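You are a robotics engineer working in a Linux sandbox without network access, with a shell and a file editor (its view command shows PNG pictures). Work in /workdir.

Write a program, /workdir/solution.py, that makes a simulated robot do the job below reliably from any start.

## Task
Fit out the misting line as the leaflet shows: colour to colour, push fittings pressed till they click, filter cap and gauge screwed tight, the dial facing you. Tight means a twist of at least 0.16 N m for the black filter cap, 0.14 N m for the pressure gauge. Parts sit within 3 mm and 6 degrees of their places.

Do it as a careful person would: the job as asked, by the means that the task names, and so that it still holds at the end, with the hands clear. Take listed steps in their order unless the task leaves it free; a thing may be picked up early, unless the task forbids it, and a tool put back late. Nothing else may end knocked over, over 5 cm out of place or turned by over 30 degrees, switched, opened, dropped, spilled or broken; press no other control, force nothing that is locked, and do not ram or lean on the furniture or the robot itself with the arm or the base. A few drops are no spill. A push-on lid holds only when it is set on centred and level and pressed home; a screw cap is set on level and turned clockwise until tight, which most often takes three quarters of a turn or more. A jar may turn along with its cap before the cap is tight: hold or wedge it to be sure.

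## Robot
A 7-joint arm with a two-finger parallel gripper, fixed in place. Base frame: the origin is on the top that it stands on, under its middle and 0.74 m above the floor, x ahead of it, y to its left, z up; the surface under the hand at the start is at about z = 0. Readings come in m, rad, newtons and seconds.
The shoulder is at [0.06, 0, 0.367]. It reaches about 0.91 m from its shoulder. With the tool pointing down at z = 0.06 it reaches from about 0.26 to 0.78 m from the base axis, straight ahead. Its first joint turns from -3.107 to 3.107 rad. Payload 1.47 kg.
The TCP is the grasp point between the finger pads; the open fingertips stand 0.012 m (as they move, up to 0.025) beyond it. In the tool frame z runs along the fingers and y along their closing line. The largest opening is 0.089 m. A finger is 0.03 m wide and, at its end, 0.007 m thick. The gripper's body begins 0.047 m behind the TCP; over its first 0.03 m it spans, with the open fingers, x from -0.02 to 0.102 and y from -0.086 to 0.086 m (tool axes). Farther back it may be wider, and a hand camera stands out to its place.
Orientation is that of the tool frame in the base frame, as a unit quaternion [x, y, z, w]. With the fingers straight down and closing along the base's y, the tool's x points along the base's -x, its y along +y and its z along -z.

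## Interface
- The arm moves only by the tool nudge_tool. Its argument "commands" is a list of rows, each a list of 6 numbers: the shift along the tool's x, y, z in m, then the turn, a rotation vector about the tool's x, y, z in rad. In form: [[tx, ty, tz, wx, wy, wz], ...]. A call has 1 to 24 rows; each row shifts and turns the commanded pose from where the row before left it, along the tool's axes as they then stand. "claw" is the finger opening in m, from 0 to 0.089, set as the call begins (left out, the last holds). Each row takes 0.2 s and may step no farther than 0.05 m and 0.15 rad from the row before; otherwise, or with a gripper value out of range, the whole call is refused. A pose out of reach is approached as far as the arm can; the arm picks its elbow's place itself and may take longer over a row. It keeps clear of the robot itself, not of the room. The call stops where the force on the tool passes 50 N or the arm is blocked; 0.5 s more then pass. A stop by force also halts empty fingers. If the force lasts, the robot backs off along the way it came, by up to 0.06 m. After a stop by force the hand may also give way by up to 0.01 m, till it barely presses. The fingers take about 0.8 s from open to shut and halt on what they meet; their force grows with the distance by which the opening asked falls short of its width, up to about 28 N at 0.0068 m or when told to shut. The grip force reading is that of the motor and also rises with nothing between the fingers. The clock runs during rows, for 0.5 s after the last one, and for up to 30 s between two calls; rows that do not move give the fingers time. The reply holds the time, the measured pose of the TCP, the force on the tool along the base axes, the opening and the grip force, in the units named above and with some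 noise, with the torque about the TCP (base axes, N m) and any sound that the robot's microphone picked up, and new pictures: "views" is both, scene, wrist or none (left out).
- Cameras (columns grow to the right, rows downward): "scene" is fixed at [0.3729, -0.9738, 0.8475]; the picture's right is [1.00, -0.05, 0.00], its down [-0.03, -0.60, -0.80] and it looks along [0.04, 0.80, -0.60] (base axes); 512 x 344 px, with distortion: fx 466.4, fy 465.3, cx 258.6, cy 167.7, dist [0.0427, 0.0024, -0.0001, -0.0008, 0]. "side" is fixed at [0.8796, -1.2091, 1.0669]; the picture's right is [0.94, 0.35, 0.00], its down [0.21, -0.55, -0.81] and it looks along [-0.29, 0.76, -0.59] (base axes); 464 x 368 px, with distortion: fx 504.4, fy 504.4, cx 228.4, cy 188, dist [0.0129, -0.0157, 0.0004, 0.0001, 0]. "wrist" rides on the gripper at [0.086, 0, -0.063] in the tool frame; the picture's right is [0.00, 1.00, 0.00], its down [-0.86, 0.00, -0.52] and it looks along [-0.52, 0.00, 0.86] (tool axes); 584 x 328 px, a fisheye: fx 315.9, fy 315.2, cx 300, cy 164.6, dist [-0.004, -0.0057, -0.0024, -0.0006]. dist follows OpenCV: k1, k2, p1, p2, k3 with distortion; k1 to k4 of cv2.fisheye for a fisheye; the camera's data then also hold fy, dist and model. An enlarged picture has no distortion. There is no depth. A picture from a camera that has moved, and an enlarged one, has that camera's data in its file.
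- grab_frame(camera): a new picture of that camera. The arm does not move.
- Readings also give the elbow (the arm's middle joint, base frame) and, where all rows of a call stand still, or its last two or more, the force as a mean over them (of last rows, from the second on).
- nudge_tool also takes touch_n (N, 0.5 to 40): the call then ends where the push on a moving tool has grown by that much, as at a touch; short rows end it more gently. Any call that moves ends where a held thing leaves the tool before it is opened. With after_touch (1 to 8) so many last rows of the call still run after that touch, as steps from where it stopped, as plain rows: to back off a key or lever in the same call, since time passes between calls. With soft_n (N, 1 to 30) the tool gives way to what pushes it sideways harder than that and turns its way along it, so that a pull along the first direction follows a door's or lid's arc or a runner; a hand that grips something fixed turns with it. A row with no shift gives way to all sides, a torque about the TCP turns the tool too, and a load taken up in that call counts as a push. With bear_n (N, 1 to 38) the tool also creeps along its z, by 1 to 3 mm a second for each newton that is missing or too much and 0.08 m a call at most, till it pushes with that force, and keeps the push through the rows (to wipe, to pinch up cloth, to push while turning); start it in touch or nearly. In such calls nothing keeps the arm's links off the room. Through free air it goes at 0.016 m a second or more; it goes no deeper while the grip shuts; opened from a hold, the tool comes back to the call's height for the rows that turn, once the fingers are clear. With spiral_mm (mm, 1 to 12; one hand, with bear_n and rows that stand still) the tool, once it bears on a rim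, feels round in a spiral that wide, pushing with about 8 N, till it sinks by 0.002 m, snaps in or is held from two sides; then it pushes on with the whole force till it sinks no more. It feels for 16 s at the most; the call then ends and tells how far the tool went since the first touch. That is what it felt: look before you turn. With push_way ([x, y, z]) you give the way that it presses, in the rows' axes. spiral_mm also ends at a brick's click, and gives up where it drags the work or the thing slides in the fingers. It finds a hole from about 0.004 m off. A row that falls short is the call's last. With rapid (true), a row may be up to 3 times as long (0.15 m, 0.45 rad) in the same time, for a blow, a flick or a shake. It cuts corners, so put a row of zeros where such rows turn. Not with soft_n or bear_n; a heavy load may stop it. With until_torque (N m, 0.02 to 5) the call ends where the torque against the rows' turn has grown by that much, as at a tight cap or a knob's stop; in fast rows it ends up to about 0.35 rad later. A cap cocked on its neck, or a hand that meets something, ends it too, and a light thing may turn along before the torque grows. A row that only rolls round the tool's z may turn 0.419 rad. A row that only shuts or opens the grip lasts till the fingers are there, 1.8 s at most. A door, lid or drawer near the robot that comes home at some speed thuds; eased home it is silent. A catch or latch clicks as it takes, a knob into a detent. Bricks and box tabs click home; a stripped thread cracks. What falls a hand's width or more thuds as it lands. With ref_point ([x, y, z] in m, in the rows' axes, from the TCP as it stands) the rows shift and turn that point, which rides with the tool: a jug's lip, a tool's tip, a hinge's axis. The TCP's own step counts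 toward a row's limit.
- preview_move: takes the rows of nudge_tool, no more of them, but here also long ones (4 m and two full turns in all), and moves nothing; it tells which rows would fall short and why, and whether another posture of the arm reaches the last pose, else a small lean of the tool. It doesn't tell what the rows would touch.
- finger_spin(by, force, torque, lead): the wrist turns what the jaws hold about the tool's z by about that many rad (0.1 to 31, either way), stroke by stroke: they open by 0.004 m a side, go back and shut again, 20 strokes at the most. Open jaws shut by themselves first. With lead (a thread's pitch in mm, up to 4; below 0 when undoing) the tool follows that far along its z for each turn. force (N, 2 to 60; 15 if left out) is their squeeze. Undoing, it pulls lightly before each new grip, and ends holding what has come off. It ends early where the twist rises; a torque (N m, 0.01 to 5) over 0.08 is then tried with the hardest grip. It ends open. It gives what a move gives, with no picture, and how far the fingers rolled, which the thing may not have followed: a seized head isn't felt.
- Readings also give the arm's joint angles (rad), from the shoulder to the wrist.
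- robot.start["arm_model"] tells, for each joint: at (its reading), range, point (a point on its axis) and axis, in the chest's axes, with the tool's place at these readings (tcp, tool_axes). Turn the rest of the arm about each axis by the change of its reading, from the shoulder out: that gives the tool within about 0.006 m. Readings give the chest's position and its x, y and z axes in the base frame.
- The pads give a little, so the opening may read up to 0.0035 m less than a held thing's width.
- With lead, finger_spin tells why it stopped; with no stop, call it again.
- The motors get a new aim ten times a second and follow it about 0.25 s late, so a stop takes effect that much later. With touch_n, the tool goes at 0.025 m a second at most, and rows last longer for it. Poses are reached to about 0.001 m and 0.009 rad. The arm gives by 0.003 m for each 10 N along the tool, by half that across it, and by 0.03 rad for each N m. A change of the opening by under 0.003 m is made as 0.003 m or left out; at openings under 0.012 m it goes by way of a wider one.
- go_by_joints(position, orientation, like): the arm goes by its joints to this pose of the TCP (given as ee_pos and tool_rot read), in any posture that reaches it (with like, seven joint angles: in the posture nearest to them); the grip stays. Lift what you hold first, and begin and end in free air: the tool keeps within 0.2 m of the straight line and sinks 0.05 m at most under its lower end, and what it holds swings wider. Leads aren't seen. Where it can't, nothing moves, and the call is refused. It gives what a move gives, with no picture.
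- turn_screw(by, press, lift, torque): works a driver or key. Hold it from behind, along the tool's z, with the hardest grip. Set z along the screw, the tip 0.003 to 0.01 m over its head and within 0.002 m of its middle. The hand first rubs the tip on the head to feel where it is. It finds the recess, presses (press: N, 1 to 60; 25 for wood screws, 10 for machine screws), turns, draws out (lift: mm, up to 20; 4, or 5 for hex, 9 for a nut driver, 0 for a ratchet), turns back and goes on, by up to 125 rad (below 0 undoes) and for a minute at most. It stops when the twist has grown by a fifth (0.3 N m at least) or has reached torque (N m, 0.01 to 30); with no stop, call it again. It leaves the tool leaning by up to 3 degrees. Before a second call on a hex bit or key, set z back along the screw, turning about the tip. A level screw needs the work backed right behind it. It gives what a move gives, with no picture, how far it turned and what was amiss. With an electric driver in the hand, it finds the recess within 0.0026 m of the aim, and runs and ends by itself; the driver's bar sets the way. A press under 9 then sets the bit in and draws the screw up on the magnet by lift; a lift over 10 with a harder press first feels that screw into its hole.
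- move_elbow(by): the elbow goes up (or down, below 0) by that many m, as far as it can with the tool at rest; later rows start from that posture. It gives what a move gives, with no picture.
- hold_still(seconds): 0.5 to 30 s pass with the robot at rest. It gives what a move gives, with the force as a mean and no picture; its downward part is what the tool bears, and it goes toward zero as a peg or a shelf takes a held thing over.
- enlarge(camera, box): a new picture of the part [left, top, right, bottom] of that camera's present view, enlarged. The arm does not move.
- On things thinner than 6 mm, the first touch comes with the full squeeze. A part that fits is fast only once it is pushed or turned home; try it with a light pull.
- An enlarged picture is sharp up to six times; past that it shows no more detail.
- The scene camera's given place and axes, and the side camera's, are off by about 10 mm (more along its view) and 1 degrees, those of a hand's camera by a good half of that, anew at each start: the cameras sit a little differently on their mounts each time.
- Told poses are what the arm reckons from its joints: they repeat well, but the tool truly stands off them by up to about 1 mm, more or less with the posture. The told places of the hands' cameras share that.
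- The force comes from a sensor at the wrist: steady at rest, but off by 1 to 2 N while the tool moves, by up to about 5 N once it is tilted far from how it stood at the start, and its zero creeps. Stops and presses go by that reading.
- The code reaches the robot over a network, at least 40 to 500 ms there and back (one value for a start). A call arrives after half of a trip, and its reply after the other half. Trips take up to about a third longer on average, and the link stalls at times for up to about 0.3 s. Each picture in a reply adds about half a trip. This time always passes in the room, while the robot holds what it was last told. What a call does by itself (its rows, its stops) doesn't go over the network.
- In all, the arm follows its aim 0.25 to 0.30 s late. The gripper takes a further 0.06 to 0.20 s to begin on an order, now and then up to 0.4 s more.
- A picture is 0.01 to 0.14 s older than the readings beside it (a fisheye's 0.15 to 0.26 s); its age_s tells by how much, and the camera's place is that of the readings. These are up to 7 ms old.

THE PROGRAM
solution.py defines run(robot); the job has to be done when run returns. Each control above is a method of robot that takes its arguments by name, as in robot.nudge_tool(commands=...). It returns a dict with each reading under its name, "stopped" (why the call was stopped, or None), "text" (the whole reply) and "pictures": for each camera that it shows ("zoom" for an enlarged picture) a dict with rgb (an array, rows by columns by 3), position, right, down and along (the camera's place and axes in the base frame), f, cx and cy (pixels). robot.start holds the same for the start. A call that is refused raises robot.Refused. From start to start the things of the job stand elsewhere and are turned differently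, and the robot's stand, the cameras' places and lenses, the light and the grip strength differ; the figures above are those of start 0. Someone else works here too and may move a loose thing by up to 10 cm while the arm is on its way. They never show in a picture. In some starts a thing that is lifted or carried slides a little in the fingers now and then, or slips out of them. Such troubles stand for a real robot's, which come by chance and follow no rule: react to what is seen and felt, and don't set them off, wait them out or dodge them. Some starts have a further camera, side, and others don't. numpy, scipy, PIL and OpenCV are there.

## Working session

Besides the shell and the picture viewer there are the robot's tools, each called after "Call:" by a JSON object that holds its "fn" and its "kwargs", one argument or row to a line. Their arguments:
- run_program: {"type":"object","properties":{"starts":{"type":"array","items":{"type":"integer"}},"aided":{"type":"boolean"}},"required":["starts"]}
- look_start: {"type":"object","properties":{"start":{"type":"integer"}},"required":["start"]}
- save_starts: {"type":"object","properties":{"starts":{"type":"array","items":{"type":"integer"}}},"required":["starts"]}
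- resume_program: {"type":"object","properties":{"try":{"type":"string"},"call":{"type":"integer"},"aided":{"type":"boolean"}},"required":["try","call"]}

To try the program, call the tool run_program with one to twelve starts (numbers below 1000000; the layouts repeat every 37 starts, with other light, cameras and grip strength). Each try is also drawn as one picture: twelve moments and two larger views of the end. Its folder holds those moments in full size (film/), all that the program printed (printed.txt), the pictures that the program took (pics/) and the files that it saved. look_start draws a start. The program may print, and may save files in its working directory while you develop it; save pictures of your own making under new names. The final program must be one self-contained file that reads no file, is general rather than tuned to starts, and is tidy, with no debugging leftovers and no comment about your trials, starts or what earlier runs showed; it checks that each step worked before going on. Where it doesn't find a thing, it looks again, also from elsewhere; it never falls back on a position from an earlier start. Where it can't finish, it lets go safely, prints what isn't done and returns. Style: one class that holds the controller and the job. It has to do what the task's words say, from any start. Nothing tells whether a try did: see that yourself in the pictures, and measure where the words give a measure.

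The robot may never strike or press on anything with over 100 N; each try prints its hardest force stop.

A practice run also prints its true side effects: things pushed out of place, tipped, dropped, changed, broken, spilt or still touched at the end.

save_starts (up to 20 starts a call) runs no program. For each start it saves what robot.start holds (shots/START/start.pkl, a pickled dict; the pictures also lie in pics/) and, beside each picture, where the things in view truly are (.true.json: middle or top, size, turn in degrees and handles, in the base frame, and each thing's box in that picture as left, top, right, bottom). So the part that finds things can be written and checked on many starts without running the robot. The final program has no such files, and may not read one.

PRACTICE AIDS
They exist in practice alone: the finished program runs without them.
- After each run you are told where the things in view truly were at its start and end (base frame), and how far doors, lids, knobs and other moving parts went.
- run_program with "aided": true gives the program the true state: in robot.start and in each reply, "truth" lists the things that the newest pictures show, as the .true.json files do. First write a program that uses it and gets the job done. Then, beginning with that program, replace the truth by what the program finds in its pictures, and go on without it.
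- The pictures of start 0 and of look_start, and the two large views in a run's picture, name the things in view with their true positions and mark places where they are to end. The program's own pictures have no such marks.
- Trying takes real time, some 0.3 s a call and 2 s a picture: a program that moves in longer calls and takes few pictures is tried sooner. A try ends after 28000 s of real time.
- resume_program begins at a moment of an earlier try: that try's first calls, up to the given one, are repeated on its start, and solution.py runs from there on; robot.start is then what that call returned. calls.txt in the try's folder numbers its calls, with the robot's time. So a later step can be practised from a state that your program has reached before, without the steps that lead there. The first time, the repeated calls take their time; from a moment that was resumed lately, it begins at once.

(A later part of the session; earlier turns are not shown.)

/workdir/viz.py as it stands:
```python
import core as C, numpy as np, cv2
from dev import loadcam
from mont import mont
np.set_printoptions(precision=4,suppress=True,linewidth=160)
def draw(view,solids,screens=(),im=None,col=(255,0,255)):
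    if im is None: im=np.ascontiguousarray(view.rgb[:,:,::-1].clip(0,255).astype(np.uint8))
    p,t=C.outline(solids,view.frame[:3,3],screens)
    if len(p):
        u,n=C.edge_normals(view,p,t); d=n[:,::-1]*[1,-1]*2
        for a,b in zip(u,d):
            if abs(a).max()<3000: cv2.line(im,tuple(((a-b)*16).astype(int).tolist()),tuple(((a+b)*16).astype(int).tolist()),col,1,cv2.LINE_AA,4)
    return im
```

```bash
cd /workdir && python3 lv.py 29 21 '> screw_in cap' 16 | cut -c1-200; python3 lv.py 29 12 '> screw_in cap' 50 | cut -c1-200;  grep go_by runs/029_start21/log.txt | tail -1 | cut -c1-150; grep go_by runs/029_start35/log.txt | tail -1 | cut -c1-150
```

```text
> screw_in cap
> hover cap 0.04 0.06
#171 n {[10,0,-38.7]} [189.4 139.6 184.2] F [-0.3,-0.5,-0.2] op70.8
#172 J [161. 310.7 259.5] F [-0.1,-0.8,-0.3] op70.8
#173 J [208.8 420.1 381.3] F [-0.9,-0.8,-0.4] op70.8
#174 J [313.1 434.3 477.3] F [-1.1,-1.1,0.1] op70.8
#175 J [418.1 371.4 479.4] F [-0.7,-0.9,0.0] op70.8
#176 J [452. 277.3 381.5] F [-0.9,-0.7,0.2] op70.8
#177 J [369.9 194.4 250.5] F [-0.1,-0.8,-0.3] op70.8
#178 J [189.9 139.9 183.4] F [-0.2,-0.8,-0.1] op70.8
#179 n {[-0.3,0.5,40.2]} [188.6 140.5 142.7] F [0.2,-0.6,-0.1] op70.8
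#180 n {claw: 0.06,[still]} [188.5 140.5 142.7] F [0.23,-0.61,0.03] op63.9
#181 n {t6,[0.7,-0.7,39.5]} [189.7 140.4 103.7] F [0.1,-0.8,0.3] op63.9
#182 n {t6,[0.1,0.2,0.2]} [189.6 140.2 103.6] F [0.1,-0.8,0.1] op63.9
> regrip cap 1
! regrip the hand has no room to turn
> screw_in cap
> hover cap 0.04 0.06
#167 n {[-0.1,0,-20]} [224.3 174.6 160.2] F [0.2,-0.6,0.1] op70.8
#168 J [223.9 175.2 143.1] F [0.1,-0.4,-0.1] op70.8
#169 n {[-0.2,0,-0.1]} [223.8 175.3 143.2] F [0.4,-0.3,0.1] op70.8
#170 n {claw: 0.06,[still]} [223.8 175.3 143.2] F [0.37,-0.26,0.11] op63.6
#171 n {t6,[-0.3,-0.1,39.8]} [223.9 175.6 103.6] F [0.5,-0.1,-0.1] op63.6
> regrip cap 1
#172 n {claw: 0.06,[still]} [223.9 175.6 103.5] F [0.52,-0.26,-0.15] op63.6
#173 n {[0,0,0,0,0,-1193]} [224.2 175.8 103.5] F [0.5,-0.3,0.0] op63.6
> grip cap
#174 n {t6,[-0.2,0.2,0.1]} [224.2 175.8 103.4] F [0.4,-0.3,-0.1] op63.6
#175 n {[still]} [224.2 175.8 103.4] F [0.45,-0.28,-0.02] op63.6
#176 n {claw: 0.0,[still]} [223. 175.2 103.5] F [-1.06,-0.87,0.3] op55.6
#177 n {until_torque: 0.1,[0,0,1,0,0,2000]} [225.7 176.2 102.8] F [5.0,1.07,-0.37] op55.6
#178 n {until_torque: 0.1,[0,0,1,0,0,2000]} [225.7 173.9 102.1] F [6.26,-4.99,-0.47] op55.6
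#179 n {until_torque: 0.1,[0,0,1,0,0,2000]} [224.1 174.9 101.8] F [3.03,-4.62,-1.63] op55.2
#180 n {until_torque: 0.1,[0,0,0.3,0,0,570]} [224. 175.5 101.5] F [3.09,-4.85,-0.13] op55.2
> regrip cap 1
! regrip the hand has no room to turn
#181 n {claw: 0.06,[still]} [224.1 175.7 101.5] F [0.55,-1.62,-0.13] op64.4
#182 n {[0.2,0,-40]} [223.9 175.6 143.6] F [0.2,-0.4,-0.2] op64.4
! screw_in the hand has no room to turn
! fasten the hand has no room to turn
> fasten cap
> screw_in cap
> hover cap 0.03 0.06
#183 J [192.7 155.3 137.9] F [0.5,-0.3,0.2] op64.4
#184 J [170.1 138. 139.7] F [0.6,-0.3,-0.2] op64.4
#185 J [161.2 127.2 144.1] F [0.3,-0.4,-0.2] op64.4
#186 J [169.6 126. 147.7] F [0.2,-0.3,-0.4] op64.4
#187 J [192. 141.4 151.6] F [0.2,-0.3,-0.1] op64.4
#188 J [224.1 175.6 160.6] F [0.1,-0.5,-0.1] op64.4
#189 n {[0,0.3,20.3]} [223.5 175.7 139.8] F [0.4,-0.4,0.0] op64.4
#190 n {claw: 0.06,[still]} [223.4 175.7 139.9] F [0.35,-0.47,0.04] op64.4
#191 n {t6,[0.3,-0.3,39.6]} [223.7 174.9 100.6] F [0.2,-0.3,-0.4] op64.4
#192 n {t6,[-0.3,-0.1,0.1]} [223.8 175.1 100.8] F [0.1,-0.4,-0.4] op64.4
#193 n {t6,[-0.2,-0.1,0.2]} [223.7 175.1 100.7] F [0.2,-0.4,-0.4] op64.4
> loosen cap
> regrip cap -1
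#194 n {claw: 0.06,[still]} [223.8 175.1 100.7] F [0.18,-0.37,-0.38] op64.4
#195 n {[0,0,0,0,0,4658]} [224.3 175.9 100.4] F [0.0,-0.3,-0.2] op64.4
> grip cap
#196 n {t6,[-0.3,0.1,0]} [224.3 176.1 100.4] F [0.1,-0.4,-0.2] op64.4
#197 n {t6,[-0.3,0.2,0]} [223.1 175.5 100.4] F [0.0,-0.4,-0.5] op64.4
#198 n {t6,[0.3,0.1,0]} [223.1 175.5 100.4] F [0.0,-0.4,-0.5] op64.4
#199 n {[still]} [223.1 175.5 100.4] F [0.0,-0.41,-0.44] op64.4
#200 n {claw: 0.0,[still]} [223.8 174.5 100.7] F [0.64,-2.33,2.2] op56.
#201 n {t6,[0,0,-4]} [223.7 174.6 100.6] F [1.1,-3.0,1.3] op56. STOP
#202 n {[0,0,-1.2]} [223.6 174.6 100.6] F [2.21,-3.72,-0.66] op56.
  #256 t455 go_by {'q': [2.271, -0.585, -1.108, 2.77, 2.393, -0.813, -0.028], 'dq': 0.03} [189.5 140.  183.5] F [-0.3, -0.4, -0.5] [0.07, -0.06, 0.0] 
  #752 t1289 go_by {'q': [1.073, -0.499, -0.979, 2.8, 2.513, -0.737, -0.138], 'dq': 0.02} [232.7 -35.1 180.5] F [-0.7, 0.3, 0.5] [-0.03, -0.11, 0.0] o
```

```bash
cd /workdir && wc -l src/*.py core.py && cat build.sh && cat devrun.py && cat ed.py && cat solution.py
```

```text
   111 src/a_head.py
   147 src/b_solids.py
   174 src/c_models.py
   360 src/d_vision.py
   152 src/e_robot.py
   152 src/f_grasps.py
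   882 src/g_fitter.py
  1978 core.py
  3956 total
#!/bin/bash
cd /workdir; python3 - <<'P'
import glob
open('core.py','w').write(''.join(open(f).read() for f in sorted(glob.glob('src/[a-z]_*.py'))).rstrip()+'\n')
P
"""dev wrapper: logging, checkpoints"""
import sys,time,pickle,os,traceback,glob,json
sys.path.insert(0,'/workdir')
import core as C, numpy as np, cv2
from viz import draw
np.set_printoptions(precision=4,suppress=True,linewidth=200)
NAMES={'filter screen':'screen','black filter cap':'cap','pressure gauge':'gauge','red tap knob':'knob','white bung':'bung'}
for c in C.COLOURS: NAMES.update({c+' riser':c+' riser',c+' check valve':c+' valve',c+' mist nozzle':c+' nozzle'})
LOG=open('log.txt','w',buffering=1)
T0=time.time()
def log(*a): print(*a,file=LOG)
SKIP=('stopped','text','clock','ee_pos','tool_rot','wrist_force','ft_torque','opening','gripper_force','joint angles','elbow',"joints allow a turn about the tool's z of",'chest position','chest axes','truth','pictures','arm_model','mean force')
class Proxy:
    def __init__(s,robot,n=0): s.r=robot; s.start=robot.start; s.Refused=robot.Refused; s.n=n; s.truth={}; s.real=0; s.last=robot.start
    def __getattr__(s,k):
        f=getattr(s.r,k)
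        def call(**a):
            t=time.time()
            try: r=f(**a)
            except s.Refused as e: log('   REFUSED',k,e,np.array(a.get('like',0)).round(2)); raise
            s.real+=time.time()-t; s.n+=1
            for x in r.get('truth',[]) or []: s.truth[NAMES.get(x['name'],x['name'])]=x
            if k in('enlarge','grab_frame'): log('  #%d %s %s'%(s.n,k,a.get('box','')))
            else:
                s.last=r
                o={q:v for q,v in a.items() if q not in('commands','position','orientation','like')}
                if 'like' in a: o['q']=r['joint angles']; o['dq']=float(abs(np.array(a['like'])-r['joint angles']).max().round(2))
                if 'commands' in a: o['sum']=(np.sum(a['commands'],0)*1000).round(1).tolist()
                log('  #%d t%.0f %s'%(s.n,r['clock'],k[:5]),o,(np.array(r['ee_pos'])*1000).round(1),'F',r.get('mean force',r['wrist_force']),r['ft_torque'],'op',r['opening'],r['stopped'] or '',{q:v for q,v in r.items() if q not in SKIP and not q.startswith('stop')} or '')
            return r
        return call
_best=C.best_fit
CUR=[None]; COUNT=[0]
def best_fit(shape,guesses,view,screens,*a,**k):
    f=_best(shape,guesses,view,screens,*a,**k); me=CUR[0]
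    name=next((n for n,s in C.SHAPES.items() if s is shape),None) or '?'
    log('    fit',name,'m%.2f s%.2f'%(f.merit,f.support),(f.frame[:3,3]*1000).round(1),f.frame[:3,2].round(3))
    if f.merit>0.4 or len(guesses)<15:
        COUNT[0]+=1
        cv2.imwrite('fit_%04d_%03d_%s.jpg'%(me.robot.n,COUNT[0],name.replace(' ','_')),draw(view,C.placed(shape,f.frame),screens))
    return f
C.best_fit=best_fit
def traced(cls,names):
    for n in names:
        if not hasattr(cls,n): continue
        def mk(n,f):
            def g(s,*a,**k):
                t=time.time(); r0=s.robot.real
                log('>',n,*[x for x in a if isinstance(x,(str,float,int))])
                try: return f(s,*a,**k)
                except RuntimeError as e: log('!',n,e); raise
                finally:
                    d=time.time()-t
                    if d>3: log('<',n,'%.1fs (robot %.1fs)'%(d,s.robot.real-r0))
            return g
        setattr(cls,n,mk(n,getattr(cls,n)))
def save(f,tag):
    d={k:v for k,v in vars(f).items() if k not in('robot',)}
    pickle.dump((f.robot.n,d),open('ck_%s.pkl'%tag.replace(' ','_'),'wb')); log('CHECKPOINT',tag,f.robot.n)
DEFAULTS=dict(mishaps=0,tried_grasps=[],wound=False,dial_allowance=0.0)
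def make(robot,ck=None):
    if ck is None: f=C.Fitter(Proxy(robot))
    else:
        n,d=pickle.load(open(ck,'rb')); f=C.Fitter.__new__(C.Fitter); vars(f).update(DEFAULTS); vars(f).update(d); f.note_line(f.line); f.robot=Proxy(robot,n)
        if 'ee_pos' in robot.start: f.read(robot.start)
    CUR[0]=f; return f
def errors(f):
    out=[]
    for n,fr in f.places.items():
        if n in f.robot.truth:
            c=C.carry(fr,[0,0,C.length_of(n)/2]); out.append('%s %s'%(n,((c-f.robot.truth[n]['centre'])*1000).round(0).astype(int)))
    return '; '.join(out)
def full(robot,ck=None,first=None):
    traced(C.Fitter,'survey calibrate search scan identify look_at travel route examine fetch pick put_down present inspect sight_base layovers set_in push press hover grip regrip face_dial screw_in fasten fit withdraw sight_dial loosen sweep found_on_base'.split())
    f=make(robot,ck); fit=C.Fitter.fit; push=C.Fitter.push
    def push2(s,*a):
        r=push(s,*a)
        if s.held: log('= in %.1f'%(1000*(C.PARTS[s.held.name].travel-s.proud(s.held.name))),s.held.name,a[0])
        return r
    C.Fitter.push=push2
    def fit2(s,name):
        if name=='screen': log('line',s.line[:3,3],np.degrees(C.bearing(s.line[:3,0])),'missing',[n for n in C.PARTS if n not in s.places],errors(s))
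        if not ck or name!=first: save(s,name)
        ok=fit(s,name); log('RESULT',name,ok); return ok
    C.Fitter.fit=fit2
    try:
        if ck:
            left=list(C.PARTS); left=left[left.index(first):]
            while left and f.fit(left[0]): left.pop(0)
            f.withdraw()
        else: left=f.work()
        print('LEFT',left[:1])
    except Exception: log(traceback.format_exc()); print(traceback.format_exc()[-400:]); save(f,'crash')
    print('real %.0f robot %.0f calls %d'%(time.time()-T0,f.robot.real,f.robot.n))
G='src/g_fitter.py'
def sub(old,new,path=G):
    s=open(path).read(); assert s.count(old)==1,(path,s.count(old),old); open(path,'w').write(s.replace(old,new))
def between(a,b,new,path=G):
    s=open(path).read(); i=s.index(a); j=s.index(b,i) if b else len(s); open(path,'w').write(s[:i]+new+s[j:])
import sys; sys.path.insert(0,'/workdir')
from devrun import *
def run(robot): full(robot)
```

```bash
cd /workdir && cat src/g_fitter.py | sed -n 1,520p
```

```text
# ---------------------------------------------------------------- the job

HOVER, WIDE = 0.05, 0.064
TIGHT = 0.3
STILL = [0.0] * 6
SURVEY = [0.06 * EAST + 0.42 * heading(angle) for angle in (0.7, 0, -0.7)]
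# Where the camera looks for loose parts, in the line's frame, and from how high.
LOOKOUTS = [(x, y, height) for height in (0.5, 0.35) for y in (0.05, -0.17) for x in (-0.25, 0.25, 0)]
# For calibration: the first of three ports in view, from how far, at what lean and from which side.
SIGHTINGS = [(3, 0.5, 0, 0), (0, 0.22, 0, 0), (2, 0.26, 0.5, 0), (4, 0.26, 0.6, -np.pi / 2), (0, 0.26, 0.6, np.pi / 2),
             (2, 0.26, 0.6, np.pi), (3, 0.22, 0, np.pi), (3, 0.5, 0, np.pi)]
# How far a thing may be off its guessed pose: three shifts and three turns.
LEVEL = [3 * MM, 3 * MM, 0, 0, 0, 0]
UPRIGHT = [2 * MM, 2 * MM, 0.7 * MM, 0, 0, 0]
RESTING = [3 * MM, 3 * MM, 0.3 * MM, 0.01, 0.01, 0.2]
LEANING = [3 * MM, 3 * MM, 3 * MM, 0.12, 0.12, 0.2]
STANDING = [2 * MM, 2 * MM, MM, 0.02, 0.02, 0.2]
PINCHED = [2 * MM, 0.5 * MM, 2 * MM, 0.02, 0.08, 0.02]


def slab(height):
    return [block((-2000, -2000, 0), (2000, 2000, height / MM), step=2000)]


def floats(values):
    return [float(value) for value in values]


class Fitter:
    """Drives the robot, keeps what is known of the bench and fits the parts. Mishaps are RuntimeErrors."""

    def __init__(self, robot):
        self.robot = robot
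        self.held, self.clicks = None, 0
        self.read(robot.start)
        self.idle = self.wrench
        self.lens = make_view(robot.start["pictures"]["wrist"])
        self.mount = inverse(self.tool) @ self.lens.told
        self.correction, self.balance = np.eye(4), 1
        self.line = self.leaflet = None
        self.fixed, self.board, self.holder = [], [], []
        self.unseen = slab(0.28)
        self.places = {}
        self.fitted = []
        self.last_seen, self.mishaps, self.tried_grasps, self.wound = None, 0, [], False
        self.dial_allowance = 0.0
        self.chance = np.random.default_rng(0)

    def things(self, *without):
        """The solids of all that is known to stand on the bench, but for the named parts."""
        return self.fixed + self.board + self.holder + self.solids(set(self.places) - set(without))

    def solids(self, names):
        return [solid for name in sorted(names) for solid in placed(SHAPES[name], self.places[name])]

    def note_line(self, line):
        self.line, self.board = line, placed(BOARD, line)
        self.fixed = placed(PIPE + CLAMPS + SURROUNDS, line) + placed(LEAFLET, self.leaflet)
        self.places.update({name: line @ shift(x * MM, 0, 0) for name, x in PORTS.items()})

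    # ------------------------------------------------------------ moving

    def read(self, reply):
        self.tool = pose(Rotation.from_quat(reply["tool_rot"]).as_matrix(), reply["ee_pos"])
        self.joints, self.opening = np.array(reply["joint angles"]), reply["opening"]
        self.wrench = np.r_[reply.get("mean force", reply["wrist_force"]), reply["ft_torque"]]
        self.short = any(key.startswith("out of reach") for key in reply)
        self.clicks += any(sound in str(reply.get("heard")) for sound in ("snap", "click"))
        if self.held and self.opening < 2 * MM:
            self.held, self.last_seen = None, self.tool[:3, 3]
            raise RuntimeError("it has slipped out of the fingers")
        return reply["stopped"]

    def nudge(self, rows, **options):
        return self.read(self.robot.nudge_tool(commands=[floats(row) for row in rows], **options))

    def claw(self, opening):
        for _ in range(3):
            if not self.nudge([STILL], claw=float(opening)) and self.opening > opening - 3.5 * MM:
                return

    def glide(self, target, pace=0.03, **options):
        """Move in a straight line, by pace each row; returns why the move was stopped, if it was."""
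        step = twist(inverse(self.tool) @ target)
        count = int(max(np.linalg.norm(step[:3]) / pace, np.linalg.norm(step[3:]) / 0.12)) + 1
        rows = [np.r_[step[:3] @ turn(step[3:] * k / count)[:3, :3], step[3:]] / count for k in range(count)] + [STILL]
        for first in range(0, len(rows), 24):
            stopped = self.nudge(rows[first:first + 24], **options)
            if stopped:
                return stopped

    def approach(self, target, point=np.zeros(3), gain=1.0, **options):
        """Move through free air to bring a point of the tool to where target puts it. Returns what it misses by."""
        miss = carry(target, point) - carry(self.tool, point)
        # A joint overshoots whenever it reverses, so the slightest turns are left out.
        aligned = np.linalg.norm(twist(inverse(self.tool) @ target)[3:]) < 0.012
        if self.glide(shift(gain * miss) @ self.tool if aligned else target, **options):
            raise RuntimeError("the hand met something")
        return np.linalg.norm(carry(target, point) - carry(self.tool, point))

    def settle(self, target, within=0.6 * MM, **options):
        miss = np.linalg.norm(target[:3, 3] - self.tool[:3, 3])
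        for _ in range(3):
            miss = self.approach(target, gain=0.5 if miss < 1.5 * MM else 1, **options)
            if miss < within:
                return
        if miss > within + 2 * MM:
            raise RuntimeError("a pose is out of reach")

    def rise(self, height, **options):
        return self.glide(shift(0, 0, height) @ self.tool, **options)

    def gaps(self, joints, obstacles):
        """How far the arm, the hand and its load keep off things in each of these postures."""
        points = hand_points(round(min(self.opening, FULL_OPENING) / MM))[0][::3]
        if self.held:
            points = np.vstack([points, carry(self.held.frame, hull_points(SHAPES[self.held.name])[::9])])
        hand = distance(obstacles + STAND + POST + BENCH, carry_each(tool_frames(joints), points), 0.03)
        return np.minimum(hand.min(1), arm_gaps(joints, obstacles) + 0.01)

    def overhead(self, frame, joints):
        """The lowest pose straight above frame from which the arm can swing clear of loose things, and its joints."""
        frames = np.array([shift(0, 0, height) @ frame for height in np.arange(0, 0.27, 0.02)])
        angles, miss = moved_joints(joints, frames)
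        things = self.things() + self.unseen
        reached = np.logical_and.accumulate(np.r_[True, ((miss < 1e-3) & np.isfinite(strain(angles, things)))[1:]])
        clear = self.gaps(angles[reached], things + slab(0.125)) > 0.022
        index = clear.argmax() if clear.any() else reached.sum() - 1
        return frames[index], angles[index]

    def route(self, first, last, detour):
        """Postures between which the joints can run evenly with nothing in the way."""
        for height in (0.125, 0.07, 0.0):
            things = self.things() + self.unseen + slab(height)
            need = min(0.02, self.gaps(np.array([first, last]), things).min() - 0.003)
            for attempt in range(detour, 150 if need > 0.008 or not height else 0):
                vias = first + np.linspace(0, 1, 2 + min(attempt, 1 + attempt % 2))[1:-1, None] * (last - first)
                if attempt % 4 == 3:
                    vias = np.array([first, last])
                    vias[:, [1, 3]] += self.chance.uniform(0, min(attempt / 40, 1)) * ([0, 1.5] - vias[:, [1, 3]])
                elif attempt:
                    vias += self.chance.normal(0, min(attempt / 100, 0.7), vias.shape)
                    raised = shift(0, 0, self.chance.uniform(0, 0.25)) @ tool_frames(vias)
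                    vias = np.clip(solve_joints(raised, vias, 4, 0)[0], *(JOINT_RANGES.T + [[0.15], [-0.15]]))
                path = np.vstack([first, vias, last])
                if all(self.gaps(np.vstack([np.linspace(a, b, 2 + int(abs(b - a).max() / pitch))
                                            for a, b in zip(path, path[1:])]), things).min() > need
                       for pitch in (0.4, 0.05)):
                    return path
        raise RuntimeError("no free way for the arm")

    def travel(self, frame, joints):
        """Rise, swing over to above frame and come down to it."""
        above, _ = self.overhead(self.tool, self.joints)
        if above[2, 3] > self.tool[2, 3] + MM:
            self.glide(above)
        last = self.overhead(frame, joints)[1]
        for detour in (0, 20, 30, 40):
            path = self.route(self.joints, last, detour)
            try:
                for a, b in zip(path, path[1:]):
                    for angles in np.linspace(a, b, 2 + int(abs(b - a).max() / 0.8))[1:]:
                        self.swing(angles)
            except self.robot.Refused:
                continue
            return self.settle(frame, 2 * MM)
        raise RuntimeError("the arm refuses the way")

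    def swing(self, joints, splits=3):
        """Go to a posture by the joints, in shorter steps if the robot refuses."""
        frame = tool_frames(joints)[0]
        quaternion = Rotation.from_matrix(frame[:3, :3]).as_quat()
        try:
            reply = self.robot.go_by_joints(position=floats(frame[:3, 3]), orientation=floats(quaternion),
                                            like=floats(joints))
        except self.robot.Refused:
            if not splits:
                raise
            self.swing((self.joints + joints) / 2, splits - 1)
            return self.swing(joints, splits - 1)
        if self.read(reply):
            raise RuntimeError("the arm was stopped on its way")

    # ------------------------------------------------------------ looking

    def view_of(self, picture):
        view = make_view(picture, self.correction, self.balance)
        view.tool = view.told @ inverse(self.mount)
        view.hand = placed(hand_shape(round(min(self.opening, FULL_OPENING) / MM))[:-2], view.tool)
        return view

    def wide(self):
        view = self.view_of(self.robot.grab_frame(camera="wrist")["pictures"]["wrist"])
        load = placed(SHAPES[self.held.name], view.tool @ self.held.frame) if self.held else []
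        view.hidden = covered(view, view.hand + load)
        return view

    def lens_at(self, tool):
        return SimpleNamespace(**{**vars(self.lens), "frame": tool @ self.mount @ self.correction})

    def zoom(self, point, half):
        """An enlarged view of what lies within half of a point, or None if the camera doesn't see the point."""
        lens = self.lens_at(self.tool)
        pixel, size = project(lens, point), np.array(lens.rgb.shape[1::-1])
        if not framed(lens, pixel):
            return None
        side = int(np.clip(2 * half * pixels_per_metre(lens, point), 80, size[1]))
        corner = np.clip(pixel - side / 2, 0, size - side).astype(int)
        box = [int(edge) for edge in (*corner, *(corner + side))]
        return self.view_of(self.robot.enlarge(camera="wrist", box=box)["pictures"]["zoom"])

    def look_at(self, point, reach, lean=0.0, sides=None, without=()):
        """Bring the camera to reach from a point, leaning from the vertical towards the best of sides."""
        sides = spaced(0, 2 * np.pi, 0.4) if sides is None else sides
        cameras = [aimed(-np.cos(lean) * UP - np.sin(lean) * heading(side), heading(side - np.pi / 2), point)
                   for side in sides]
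        frames = np.array([camera @ shift(0, 0, -reach) @ inverse(self.mount) for camera in cameras])
        things = self.things() + self.unseen
        joints, cost = postures(frames, things, self.joints)
        cost += 0.1 * abs(joints - self.joints).sum(1)
        cost += [2 * ~in_sight(point[None] + 0.01 * UP, (frame @ self.mount)[:3, 3], self.things(*without))[0]
                 for frame in frames]
        cost[self.gaps(joints, things) < 0.025] = np.inf
        for k in np.argsort(cost)[:min(3, np.isfinite(cost).sum())]:
            with suppress(RuntimeError):
                self.travel(frames[k], joints[k])
                return True
        return False

    def survey(self):
        """Find the line and the leaflet from high up."""
        views = []
        for point in sorted(SURVEY, key=lambda p: p[1] * -np.sign(self.tool[1, 3])) + [
                0.06 * EAST + r * heading(angle) for r in (0.5, 0.3) for angle in (-1.1, -0.35, 0.35, 1.1)]:
            if self.look_at(point, 0.55, sides=bearing(point - 0.06 * EAST) + np.array([0, np.pi])):
                views.append(self.wide())
            if len(views) >= len(SURVEY):
                self.balance = white_balance([view.rgb for view in views])
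                for view in views:
                    view.balance, view.cache = self.balance, {}
                line = find_line(views)
                if line is not None:
                    self.leaflet, self.unseen = find_leaflet(views, line), slab(0.12)
                    return self.note_line(line)
        raise RuntimeError("the line is not to be seen")

    def calibrate(self):
        """Find how the camera truly sits on the hand, and the line's exact pose, by sighting the ports all round."""
        shots, away = [], bearing(self.line[:3, 1])
        for first, reach, lean, side in SIGHTINGS:
            names = list(PORTS)[first:first + 3]
            middle = top_of(names[1], self.places[names[1]])
            if self.look_at(middle, reach, lean, away + side + np.linspace(-0.9, 0.9, 7), names):
                view = self.zoom(middle, 0.095)
                shots += [(view, name) for name in names]
        for radius in (0.016, 0.003):
            sightings = []
            for view, name in shots:
                view.frame = view.told @ self.correction
                fit = best_fit(SHAPES[name], [self.places[name]], view, self.things(name) + view.hand, radius, LEVEL)
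                if fit.merit > 0.55:
                    point = top_of(name, shift(PORTS[name] * MM, 0, 0))
                    sightings.append((view, point, project(view, top_of(name, fit.frame))))
            if len(sightings) < 9:
                raise RuntimeError("the ports are not to be made out")
            self.correction, line = camera_correction(sightings, self.line)
            self.note_line(line)

    def resting_fit(self, name, view, pixel, radius):
        """The best fit among all the ways in which a part can rest with its middle near a pixel."""
        def amend(frame):
            spot, rest = project(view, carry(frame, middle)), frame
            for _ in range(3):
                move = on_level(view, spot, carry(rest, middle)[2]) - carry(frame, middle)
                rest = settled(name, shift(move * [1, 1, 0]) @ frame, self.board + self.holder)
            if distance(walls, carry(rest, hull_points(SHAPES[name])[::7]), MM).min() > -4 * MM:
                return rest

        middle, walls = middle_of(name), self.fixed + self.solids(list(PORTS) + self.fitted)
        guesses = [shift(on_level(view, pixel, carry(frame, middle)[2]) - carry(frame, middle)) @ frame
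                   for frame in rest_poses(name)]
        spread = LEANING if name == "gauge" else RESTING
        return best_fit(SHAPES[name], guesses, view, walls + view.hand, radius, spread, amend=amend)

    def measure(self, name):
        """Correct a loose part's pose from an enlarged view. Returns the view, or None if the part isn't there."""
        frame = self.places[name]
        view = self.zoom(centre_of(name, frame), length_of(name) / 2 + 0.018)
        if view:
            fit = best_fit(SHAPES[name], [frame], view, self.things(name) + view.hand, 0.008, RESTING)
            if fit.merit < 0.82:
                rival = self.resting_fit(name, view, project(view, carry(frame, middle_of(name))), 0.014)
                fit = rival if rival.rank > fit.rank + 0.04 else fit
            if fit.merit > 0.5:
                self.places[name] = like(name, fit.frame, frame)
                return view

    def leans(self, name):
        """Whether a loose part may rest on something other than the bench."""
        frame = self.places[name]
        gap = distance(self.things(name), carry(frame, hull_points(SHAPES[name])[::3]), 2 * MM).min()
        return gap < 2 * MM and not in_holder(name, frame)

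    def examine(self, name):
        """Measure a loose part from two sides, for it may lie askew."""
        views, sides = [], spaced(0, 2 * np.pi, 0.4)
        for _ in range(2):
            if self.look_at(centre_of(name, self.places[name]), 0.24, 0.45, sides, [name]):
                views.append(self.measure(name))
                sides = sides[np.cos(sides - bearing(-(self.tool @ self.mount)[:3, 2])) < 0.1]
        if views and not any(views):
            self.lose(name, "it is not where it was")
        if len(views) > 1 and all(views):
            frame, sights = self.places[name], [(view, self.things(name) + view.hand) for view in views]
            fitted, _ = refine(SHAPES[name], frame, sights, LEANING, shift(centre_of(name, frame)))
            self.places[name] = like(name, fitted, frame)

    def lose(self, name, reason):
        """Forget where a part is, so that it will be looked for."""
        if name in self.fitted:
            self.fitted.remove(name)
        self.last_seen = centre_of(name, self.places.pop(name))
        raise RuntimeError(reason)

    def scan(self):
        """From where the camera is, forget loose parts that are gone and pick out those that are missing."""
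        view = self.wide()
        loose = [name for name in PARTS if name not in self.fitted and not (self.held and self.held.name == name)]
        for name in [name for name in loose if name in self.places]:
            frame, screens = self.places[name], self.things(name) + view.hand + STAND
            points = carry(frame, hull_points(SHAPES[name])[::25])
            shown = framed(view, project(view, points), 10) & in_sight(points, view.frame[:3, 3], screens)
            if shown.mean() > 0.7 and np.linalg.norm(points[0] - view.frame[:3, 3]) < 0.33 and (
                    slide_search(SHAPES[name], frame, view, screens, 3 * MM)[0] < 0.45 and not self.measure(name)):
                del self.places[name]
        for paint in dict.fromkeys(PARTS[name].paint for name in loose if name not in self.places):
            names = [name for name in loose if PARTS[name].paint == paint]
            pixels = spots(view, paint, 0.045 if paint == "black" else 0.022, self.explained(view))
            points = on_level(view, pixels, 0.02)
            near = (abs(carry(inverse(self.line), points)[:, :2]) < [0.6, 0.42]).all(1) & (points[:, 0] > -0.08)
            for pixel in pixels[near & framed(view, pixels, 12)][:len(names) + 2]:
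                if any(name not in self.places for name in names) and not self.explained(view)[pixel[1], pixel[0]]:
                    self.identify(names, view, pixel)

    def explained(self, view):
        """The mask of the pixels that show known things other than wood."""
        solids = [solid for solid in self.things() if solid.section is not None or 0.03 < solid.bounds[1, 2] < 1]
        return covered(view, solids + STAND + POST) | view.hidden

    def identify(self, names, wide, pixel):
        """See which of the named parts shows at a pixel of a wide view, and note its pose."""
        point = on_level(wide, pixel, 0.02)
        view = self.zoom(point, 0.065)
        fits = {name: self.resting_fit(name, view, project(view, point), 0.025) for name in names if view}
        name = max(fits, key=lambda name: fits[name].rank, default=None)
        if name and fits[name].merit > (0.75 if name in self.places else 0.55):
            self.places[name] = fits[name].frame
            self.note_holder()

    def note_holder(self):
        """The holder lies under the risers for as long as two of them stand in it."""
        standing = [(50 * MM * offset, self.places[name][:3, 3]) for offset, name in
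                    ((-1, "green riser"), (0, "blue riser"), (1, "yellow riser"))
                    if name in self.places and name not in self.fitted and self.places[name][2, 2] > 0.9]
        if len(standing) > 1:
            (near, first), (far, last) = standing[0], standing[-1]
            if abs(np.linalg.norm(last - first) - (far - near)) < 6 * MM:
                self.holder = placed(HOLDER, level_pose(*first[:2], bearing(last - first)) @ shift(-near, 0, 0))

    def search(self, names, near=None):
        """Look from one place after another until the named parts are found. Returns whether they are."""
        points = [(carry(self.line, [x, y, 0]), height) for x, y, height in LOOKOUTS]
        for point, height in ([] if near is None else [(near * [1, 1, 0], 0.35)]) + points:
            if self.look_at(point, height):
                self.scan()
            if all(name in self.places for name in names):
                return True
        return False

    # ------------------------------------------------------------ carrying

    def seat(self, name, above=0.0):
        return self.line @ shift(0, 0, above) @ PARTS[name].seat

    def bench_table(self, name, grasps, poses):
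        return stances(name, grasps, poses, self.things(name), BENCH, self.joints, HOVER)

    def line_table(self, name, grasps, leeway=0.0):
        part = PARTS[name]
        return stances(name, grasps, spun(self.seat(name, part.rest + leeway)), self.things(name, part.base),
                       self.solids([part.base]), self.joints, part.travel + 0.02)

    def resting_places(self, name):
        """Some of the ways in which a part can rest on a free spot of the bench."""
        points = carry(self.line, [(x, y, 0.01) for x in spaced(-0.1, 0.4, 0.03) for y in spaced(-0.17, 0.14, 0.03)])
        room = distance(self.things(name) + STAND, points, 0.11) - 0.3 * abs(np.linalg.norm(points, axis=1) - 0.5)
        room += self.chance.uniform(0, 3 * MM * self.mishaps, len(points))
        rests = rest_poses(name)
        rests = [frame for frame in rests if frame[2, 2] > 0.9 and frame[2, 3] < MM] + rests[::1 + len(rests) // 8]
        return [shift(points[room.argmax()] * [1, 1, 0]) @ frame for frame in rests]

    def layovers(self, name, onward):
        """Resting poses on a free spot of the bench, each with the cost of going on to the line from there."""
        grasps, poses = grasps_of(name), []
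        for rest in self.resting_places(name):
            cost, _ = cheapest(grasps, self.bench_table(name, grasps, twins(name, rest)), onward, patience=10)
            poses += [(frame, min(cost, 15) + extra) for frame, extra in twins(name, rest)]
        return poses

    def fetch(self, name):
        """Pick a part up, by way of a layover if it can't go straight to its place."""
        if name == "gauge" or self.mishaps or self.leans(name):
            self.examine(name)
        grasps = [SimpleNamespace(**{**vars(grasp), "cost": grasp.cost + self.tried_grasps.count(grasp.family)})
                  for grasp in grasps_of(name)]
        source, target = self.bench_table(name, grasps, twins(name, self.places[name])), self.line_table(name, grasps)
        cost, g = cheapest(grasps, source, target)
        if cost > 6:
            poses = self.layovers(name, target)
            detour, h = cheapest(grasps, source, self.bench_table(name, grasps, poses))
            if g is None and h is None:
                detour, h = cheapest(grasps, source)
            if detour - 3 < cost:
                self.pick(name, grasps[h], source, h)
                return self.put_down(poses)
        if g is not None:
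            return self.pick(name, grasps[g], source, g)
        if self.mishaps:
            self.sweep(name)
        raise RuntimeError("there is no room for the fingers")

    def sweep(self, name):
        """Slide a part out into the open with the shut fingertips."""
        things, frame = self.things(name) + STAND, self.places[name]
        frames, ways, cost = sweeps(carry(frame, hull_points(SHAPES[name])[::5]), things)
        if len(frames):
            joints, effort = postures(frames, things, self.joints, HOVER)
            k = np.argmin(cost + effort)
            if np.isfinite(effort[k]):
                self.travel(shift(0, 0, HOVER) @ frames[k], joints[k])
                self.claw(0)
                self.settle(frames[k], MM, touch_n=6)
                self.glide(shift(ways[k]) @ frames[k], touch_n=15)
                self.rise(HOVER, touch_n=8)
                self.lose(name, "it had to be slid out into the open")

    def pick(self, name, grasp, table, g):
        """Take a part with a planned grasp and lift it."""
        p = table.best(g)[1]
        relative = inverse(self.places[name]) @ table.frames[g, p]
        before, self.last_seen = self.places[name], centre_of(name, self.places[name])
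        self.claw(grasp.opening)
        self.travel(shift(0, 0, HOVER) @ table.frames[g, p], table.joints[g, p])
        self.scan()
        if name in self.places and not self.measure(name):
            del self.places[name]
        if name not in self.places or differ(before, self.places[name], 0.012, 0.25):
            raise RuntimeError("it is not where it was")
        frame = self.places[name] @ relative
        self.tried_grasps.append(grasp.family)
        if hand_gaps(frame[None], grasp.opening, self.things(name))[0] < 0:
            raise RuntimeError("there is no room for the fingers")
        self.settle(shift(0, 0, 0.03) @ frame, MM, touch_n=6)
        self.settle(frame, 0.5 * MM, touch_n=6)
        self.claw(0)
        del self.places[name]
        if abs(self.opening - grasp.width) > 4 * MM:
            self.claw(grasp.opening)
            raise RuntimeError("the grip has failed")
        self.held = SimpleNamespace(name=name, frame=inverse(relative), width=self.opening, opening=grasp.opening,
                                    misses=0, drift=np.zeros(3))
        if self.rise(0.03, touch_n=15):
            raise RuntimeError("it is caught")
        self.inspect()

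    def inspect(self):
        """Measure how the held part sits in the fingers. Returns whether it has shifted much."""
        held, fits = self.held, []
        view = self.zoom(centre_of(held.name, self.tool @ held.frame), length_of(held.name) / 2 + 0.012)
        pinch, before = (finger_tip(held.width) - 8 * MM) * UP, held.frame
        for swings, radius in (([0], 3 * MM), (np.arange(-1.5, 1.6, 0.12), 0.015)):
            if view and not any(fit.support > 0.65 for fit in fits):
                guesses = [view.tool @ about(pinch, swing * NORTH) @ before for swing in swings]
                fits.append(best_fit(SHAPES[held.name], guesses, view, view.hand + self.things(), radius, PINCHED,
                                     view.tool))
        fit = max(fits, key=lambda fit: fit.rank, default=None)
        if fit and (fit.merit > 0.5 or fit.support > 0.6):
            held.frame = like(held.name, inverse(view.tool) @ fit.frame, before)
        return differ(before, held.frame, 4 * MM, 0.12)

    def grasp(self):
        held = self.held
        return SimpleNamespace(frame=inverse(held.frame), width=held.width, opening=held.opening, family=0)

    def bring(self, table, hover):
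        """Carry the held part to above the best pose of a table. Returns that pose, or None if there is none."""
        p = table.best(0)[1]
        if p is not None:
            self.travel(shift(0, 0, hover) @ table.frames[0, p], table.joints[0, p])
            return table.frames[0, p] @ self.held.frame

    def let_go(self):
        held, self.held = self.held, None
        self.places[held.name] = self.tool @ held.frame
        self.claw(held.opening)
        self.rise(0.04, touch_n=8)

    def put_down(self, poses):
        """Set the held part down gently in the best of poses, or else let go of it just above the bench."""
        held = self.held
        anyhow = [aimed(-UP, heading(angle), poses[0][0][:3, 3]) @ held.frame for angle in spaced(0, 2 * np.pi, 0.6)]
        anyhow = [(shift(0, 0, -lowest(held.name, frame)) @ frame, 0) for frame in anyhow]
        for choice, height in ((poses, 0), (poses, 5), (poses, 12), (anyhow, 0), (anyhow, 10), (anyhow, 25)):
            raised = [(shift(0, 0, height * MM) @ frame, cost) for frame, cost in choice]
            goal = self.bring(self.bench_table(held.name, [self.grasp()], raised), HOVER)
            if goal is not None:
                if self.inspect():
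                    raise RuntimeError("it has shifted in the fingers")
                self.settle(shift(0, 0, 3 * MM) @ goal @ inverse(held.frame), MM, touch_n=5)
                for _ in range(3):
```

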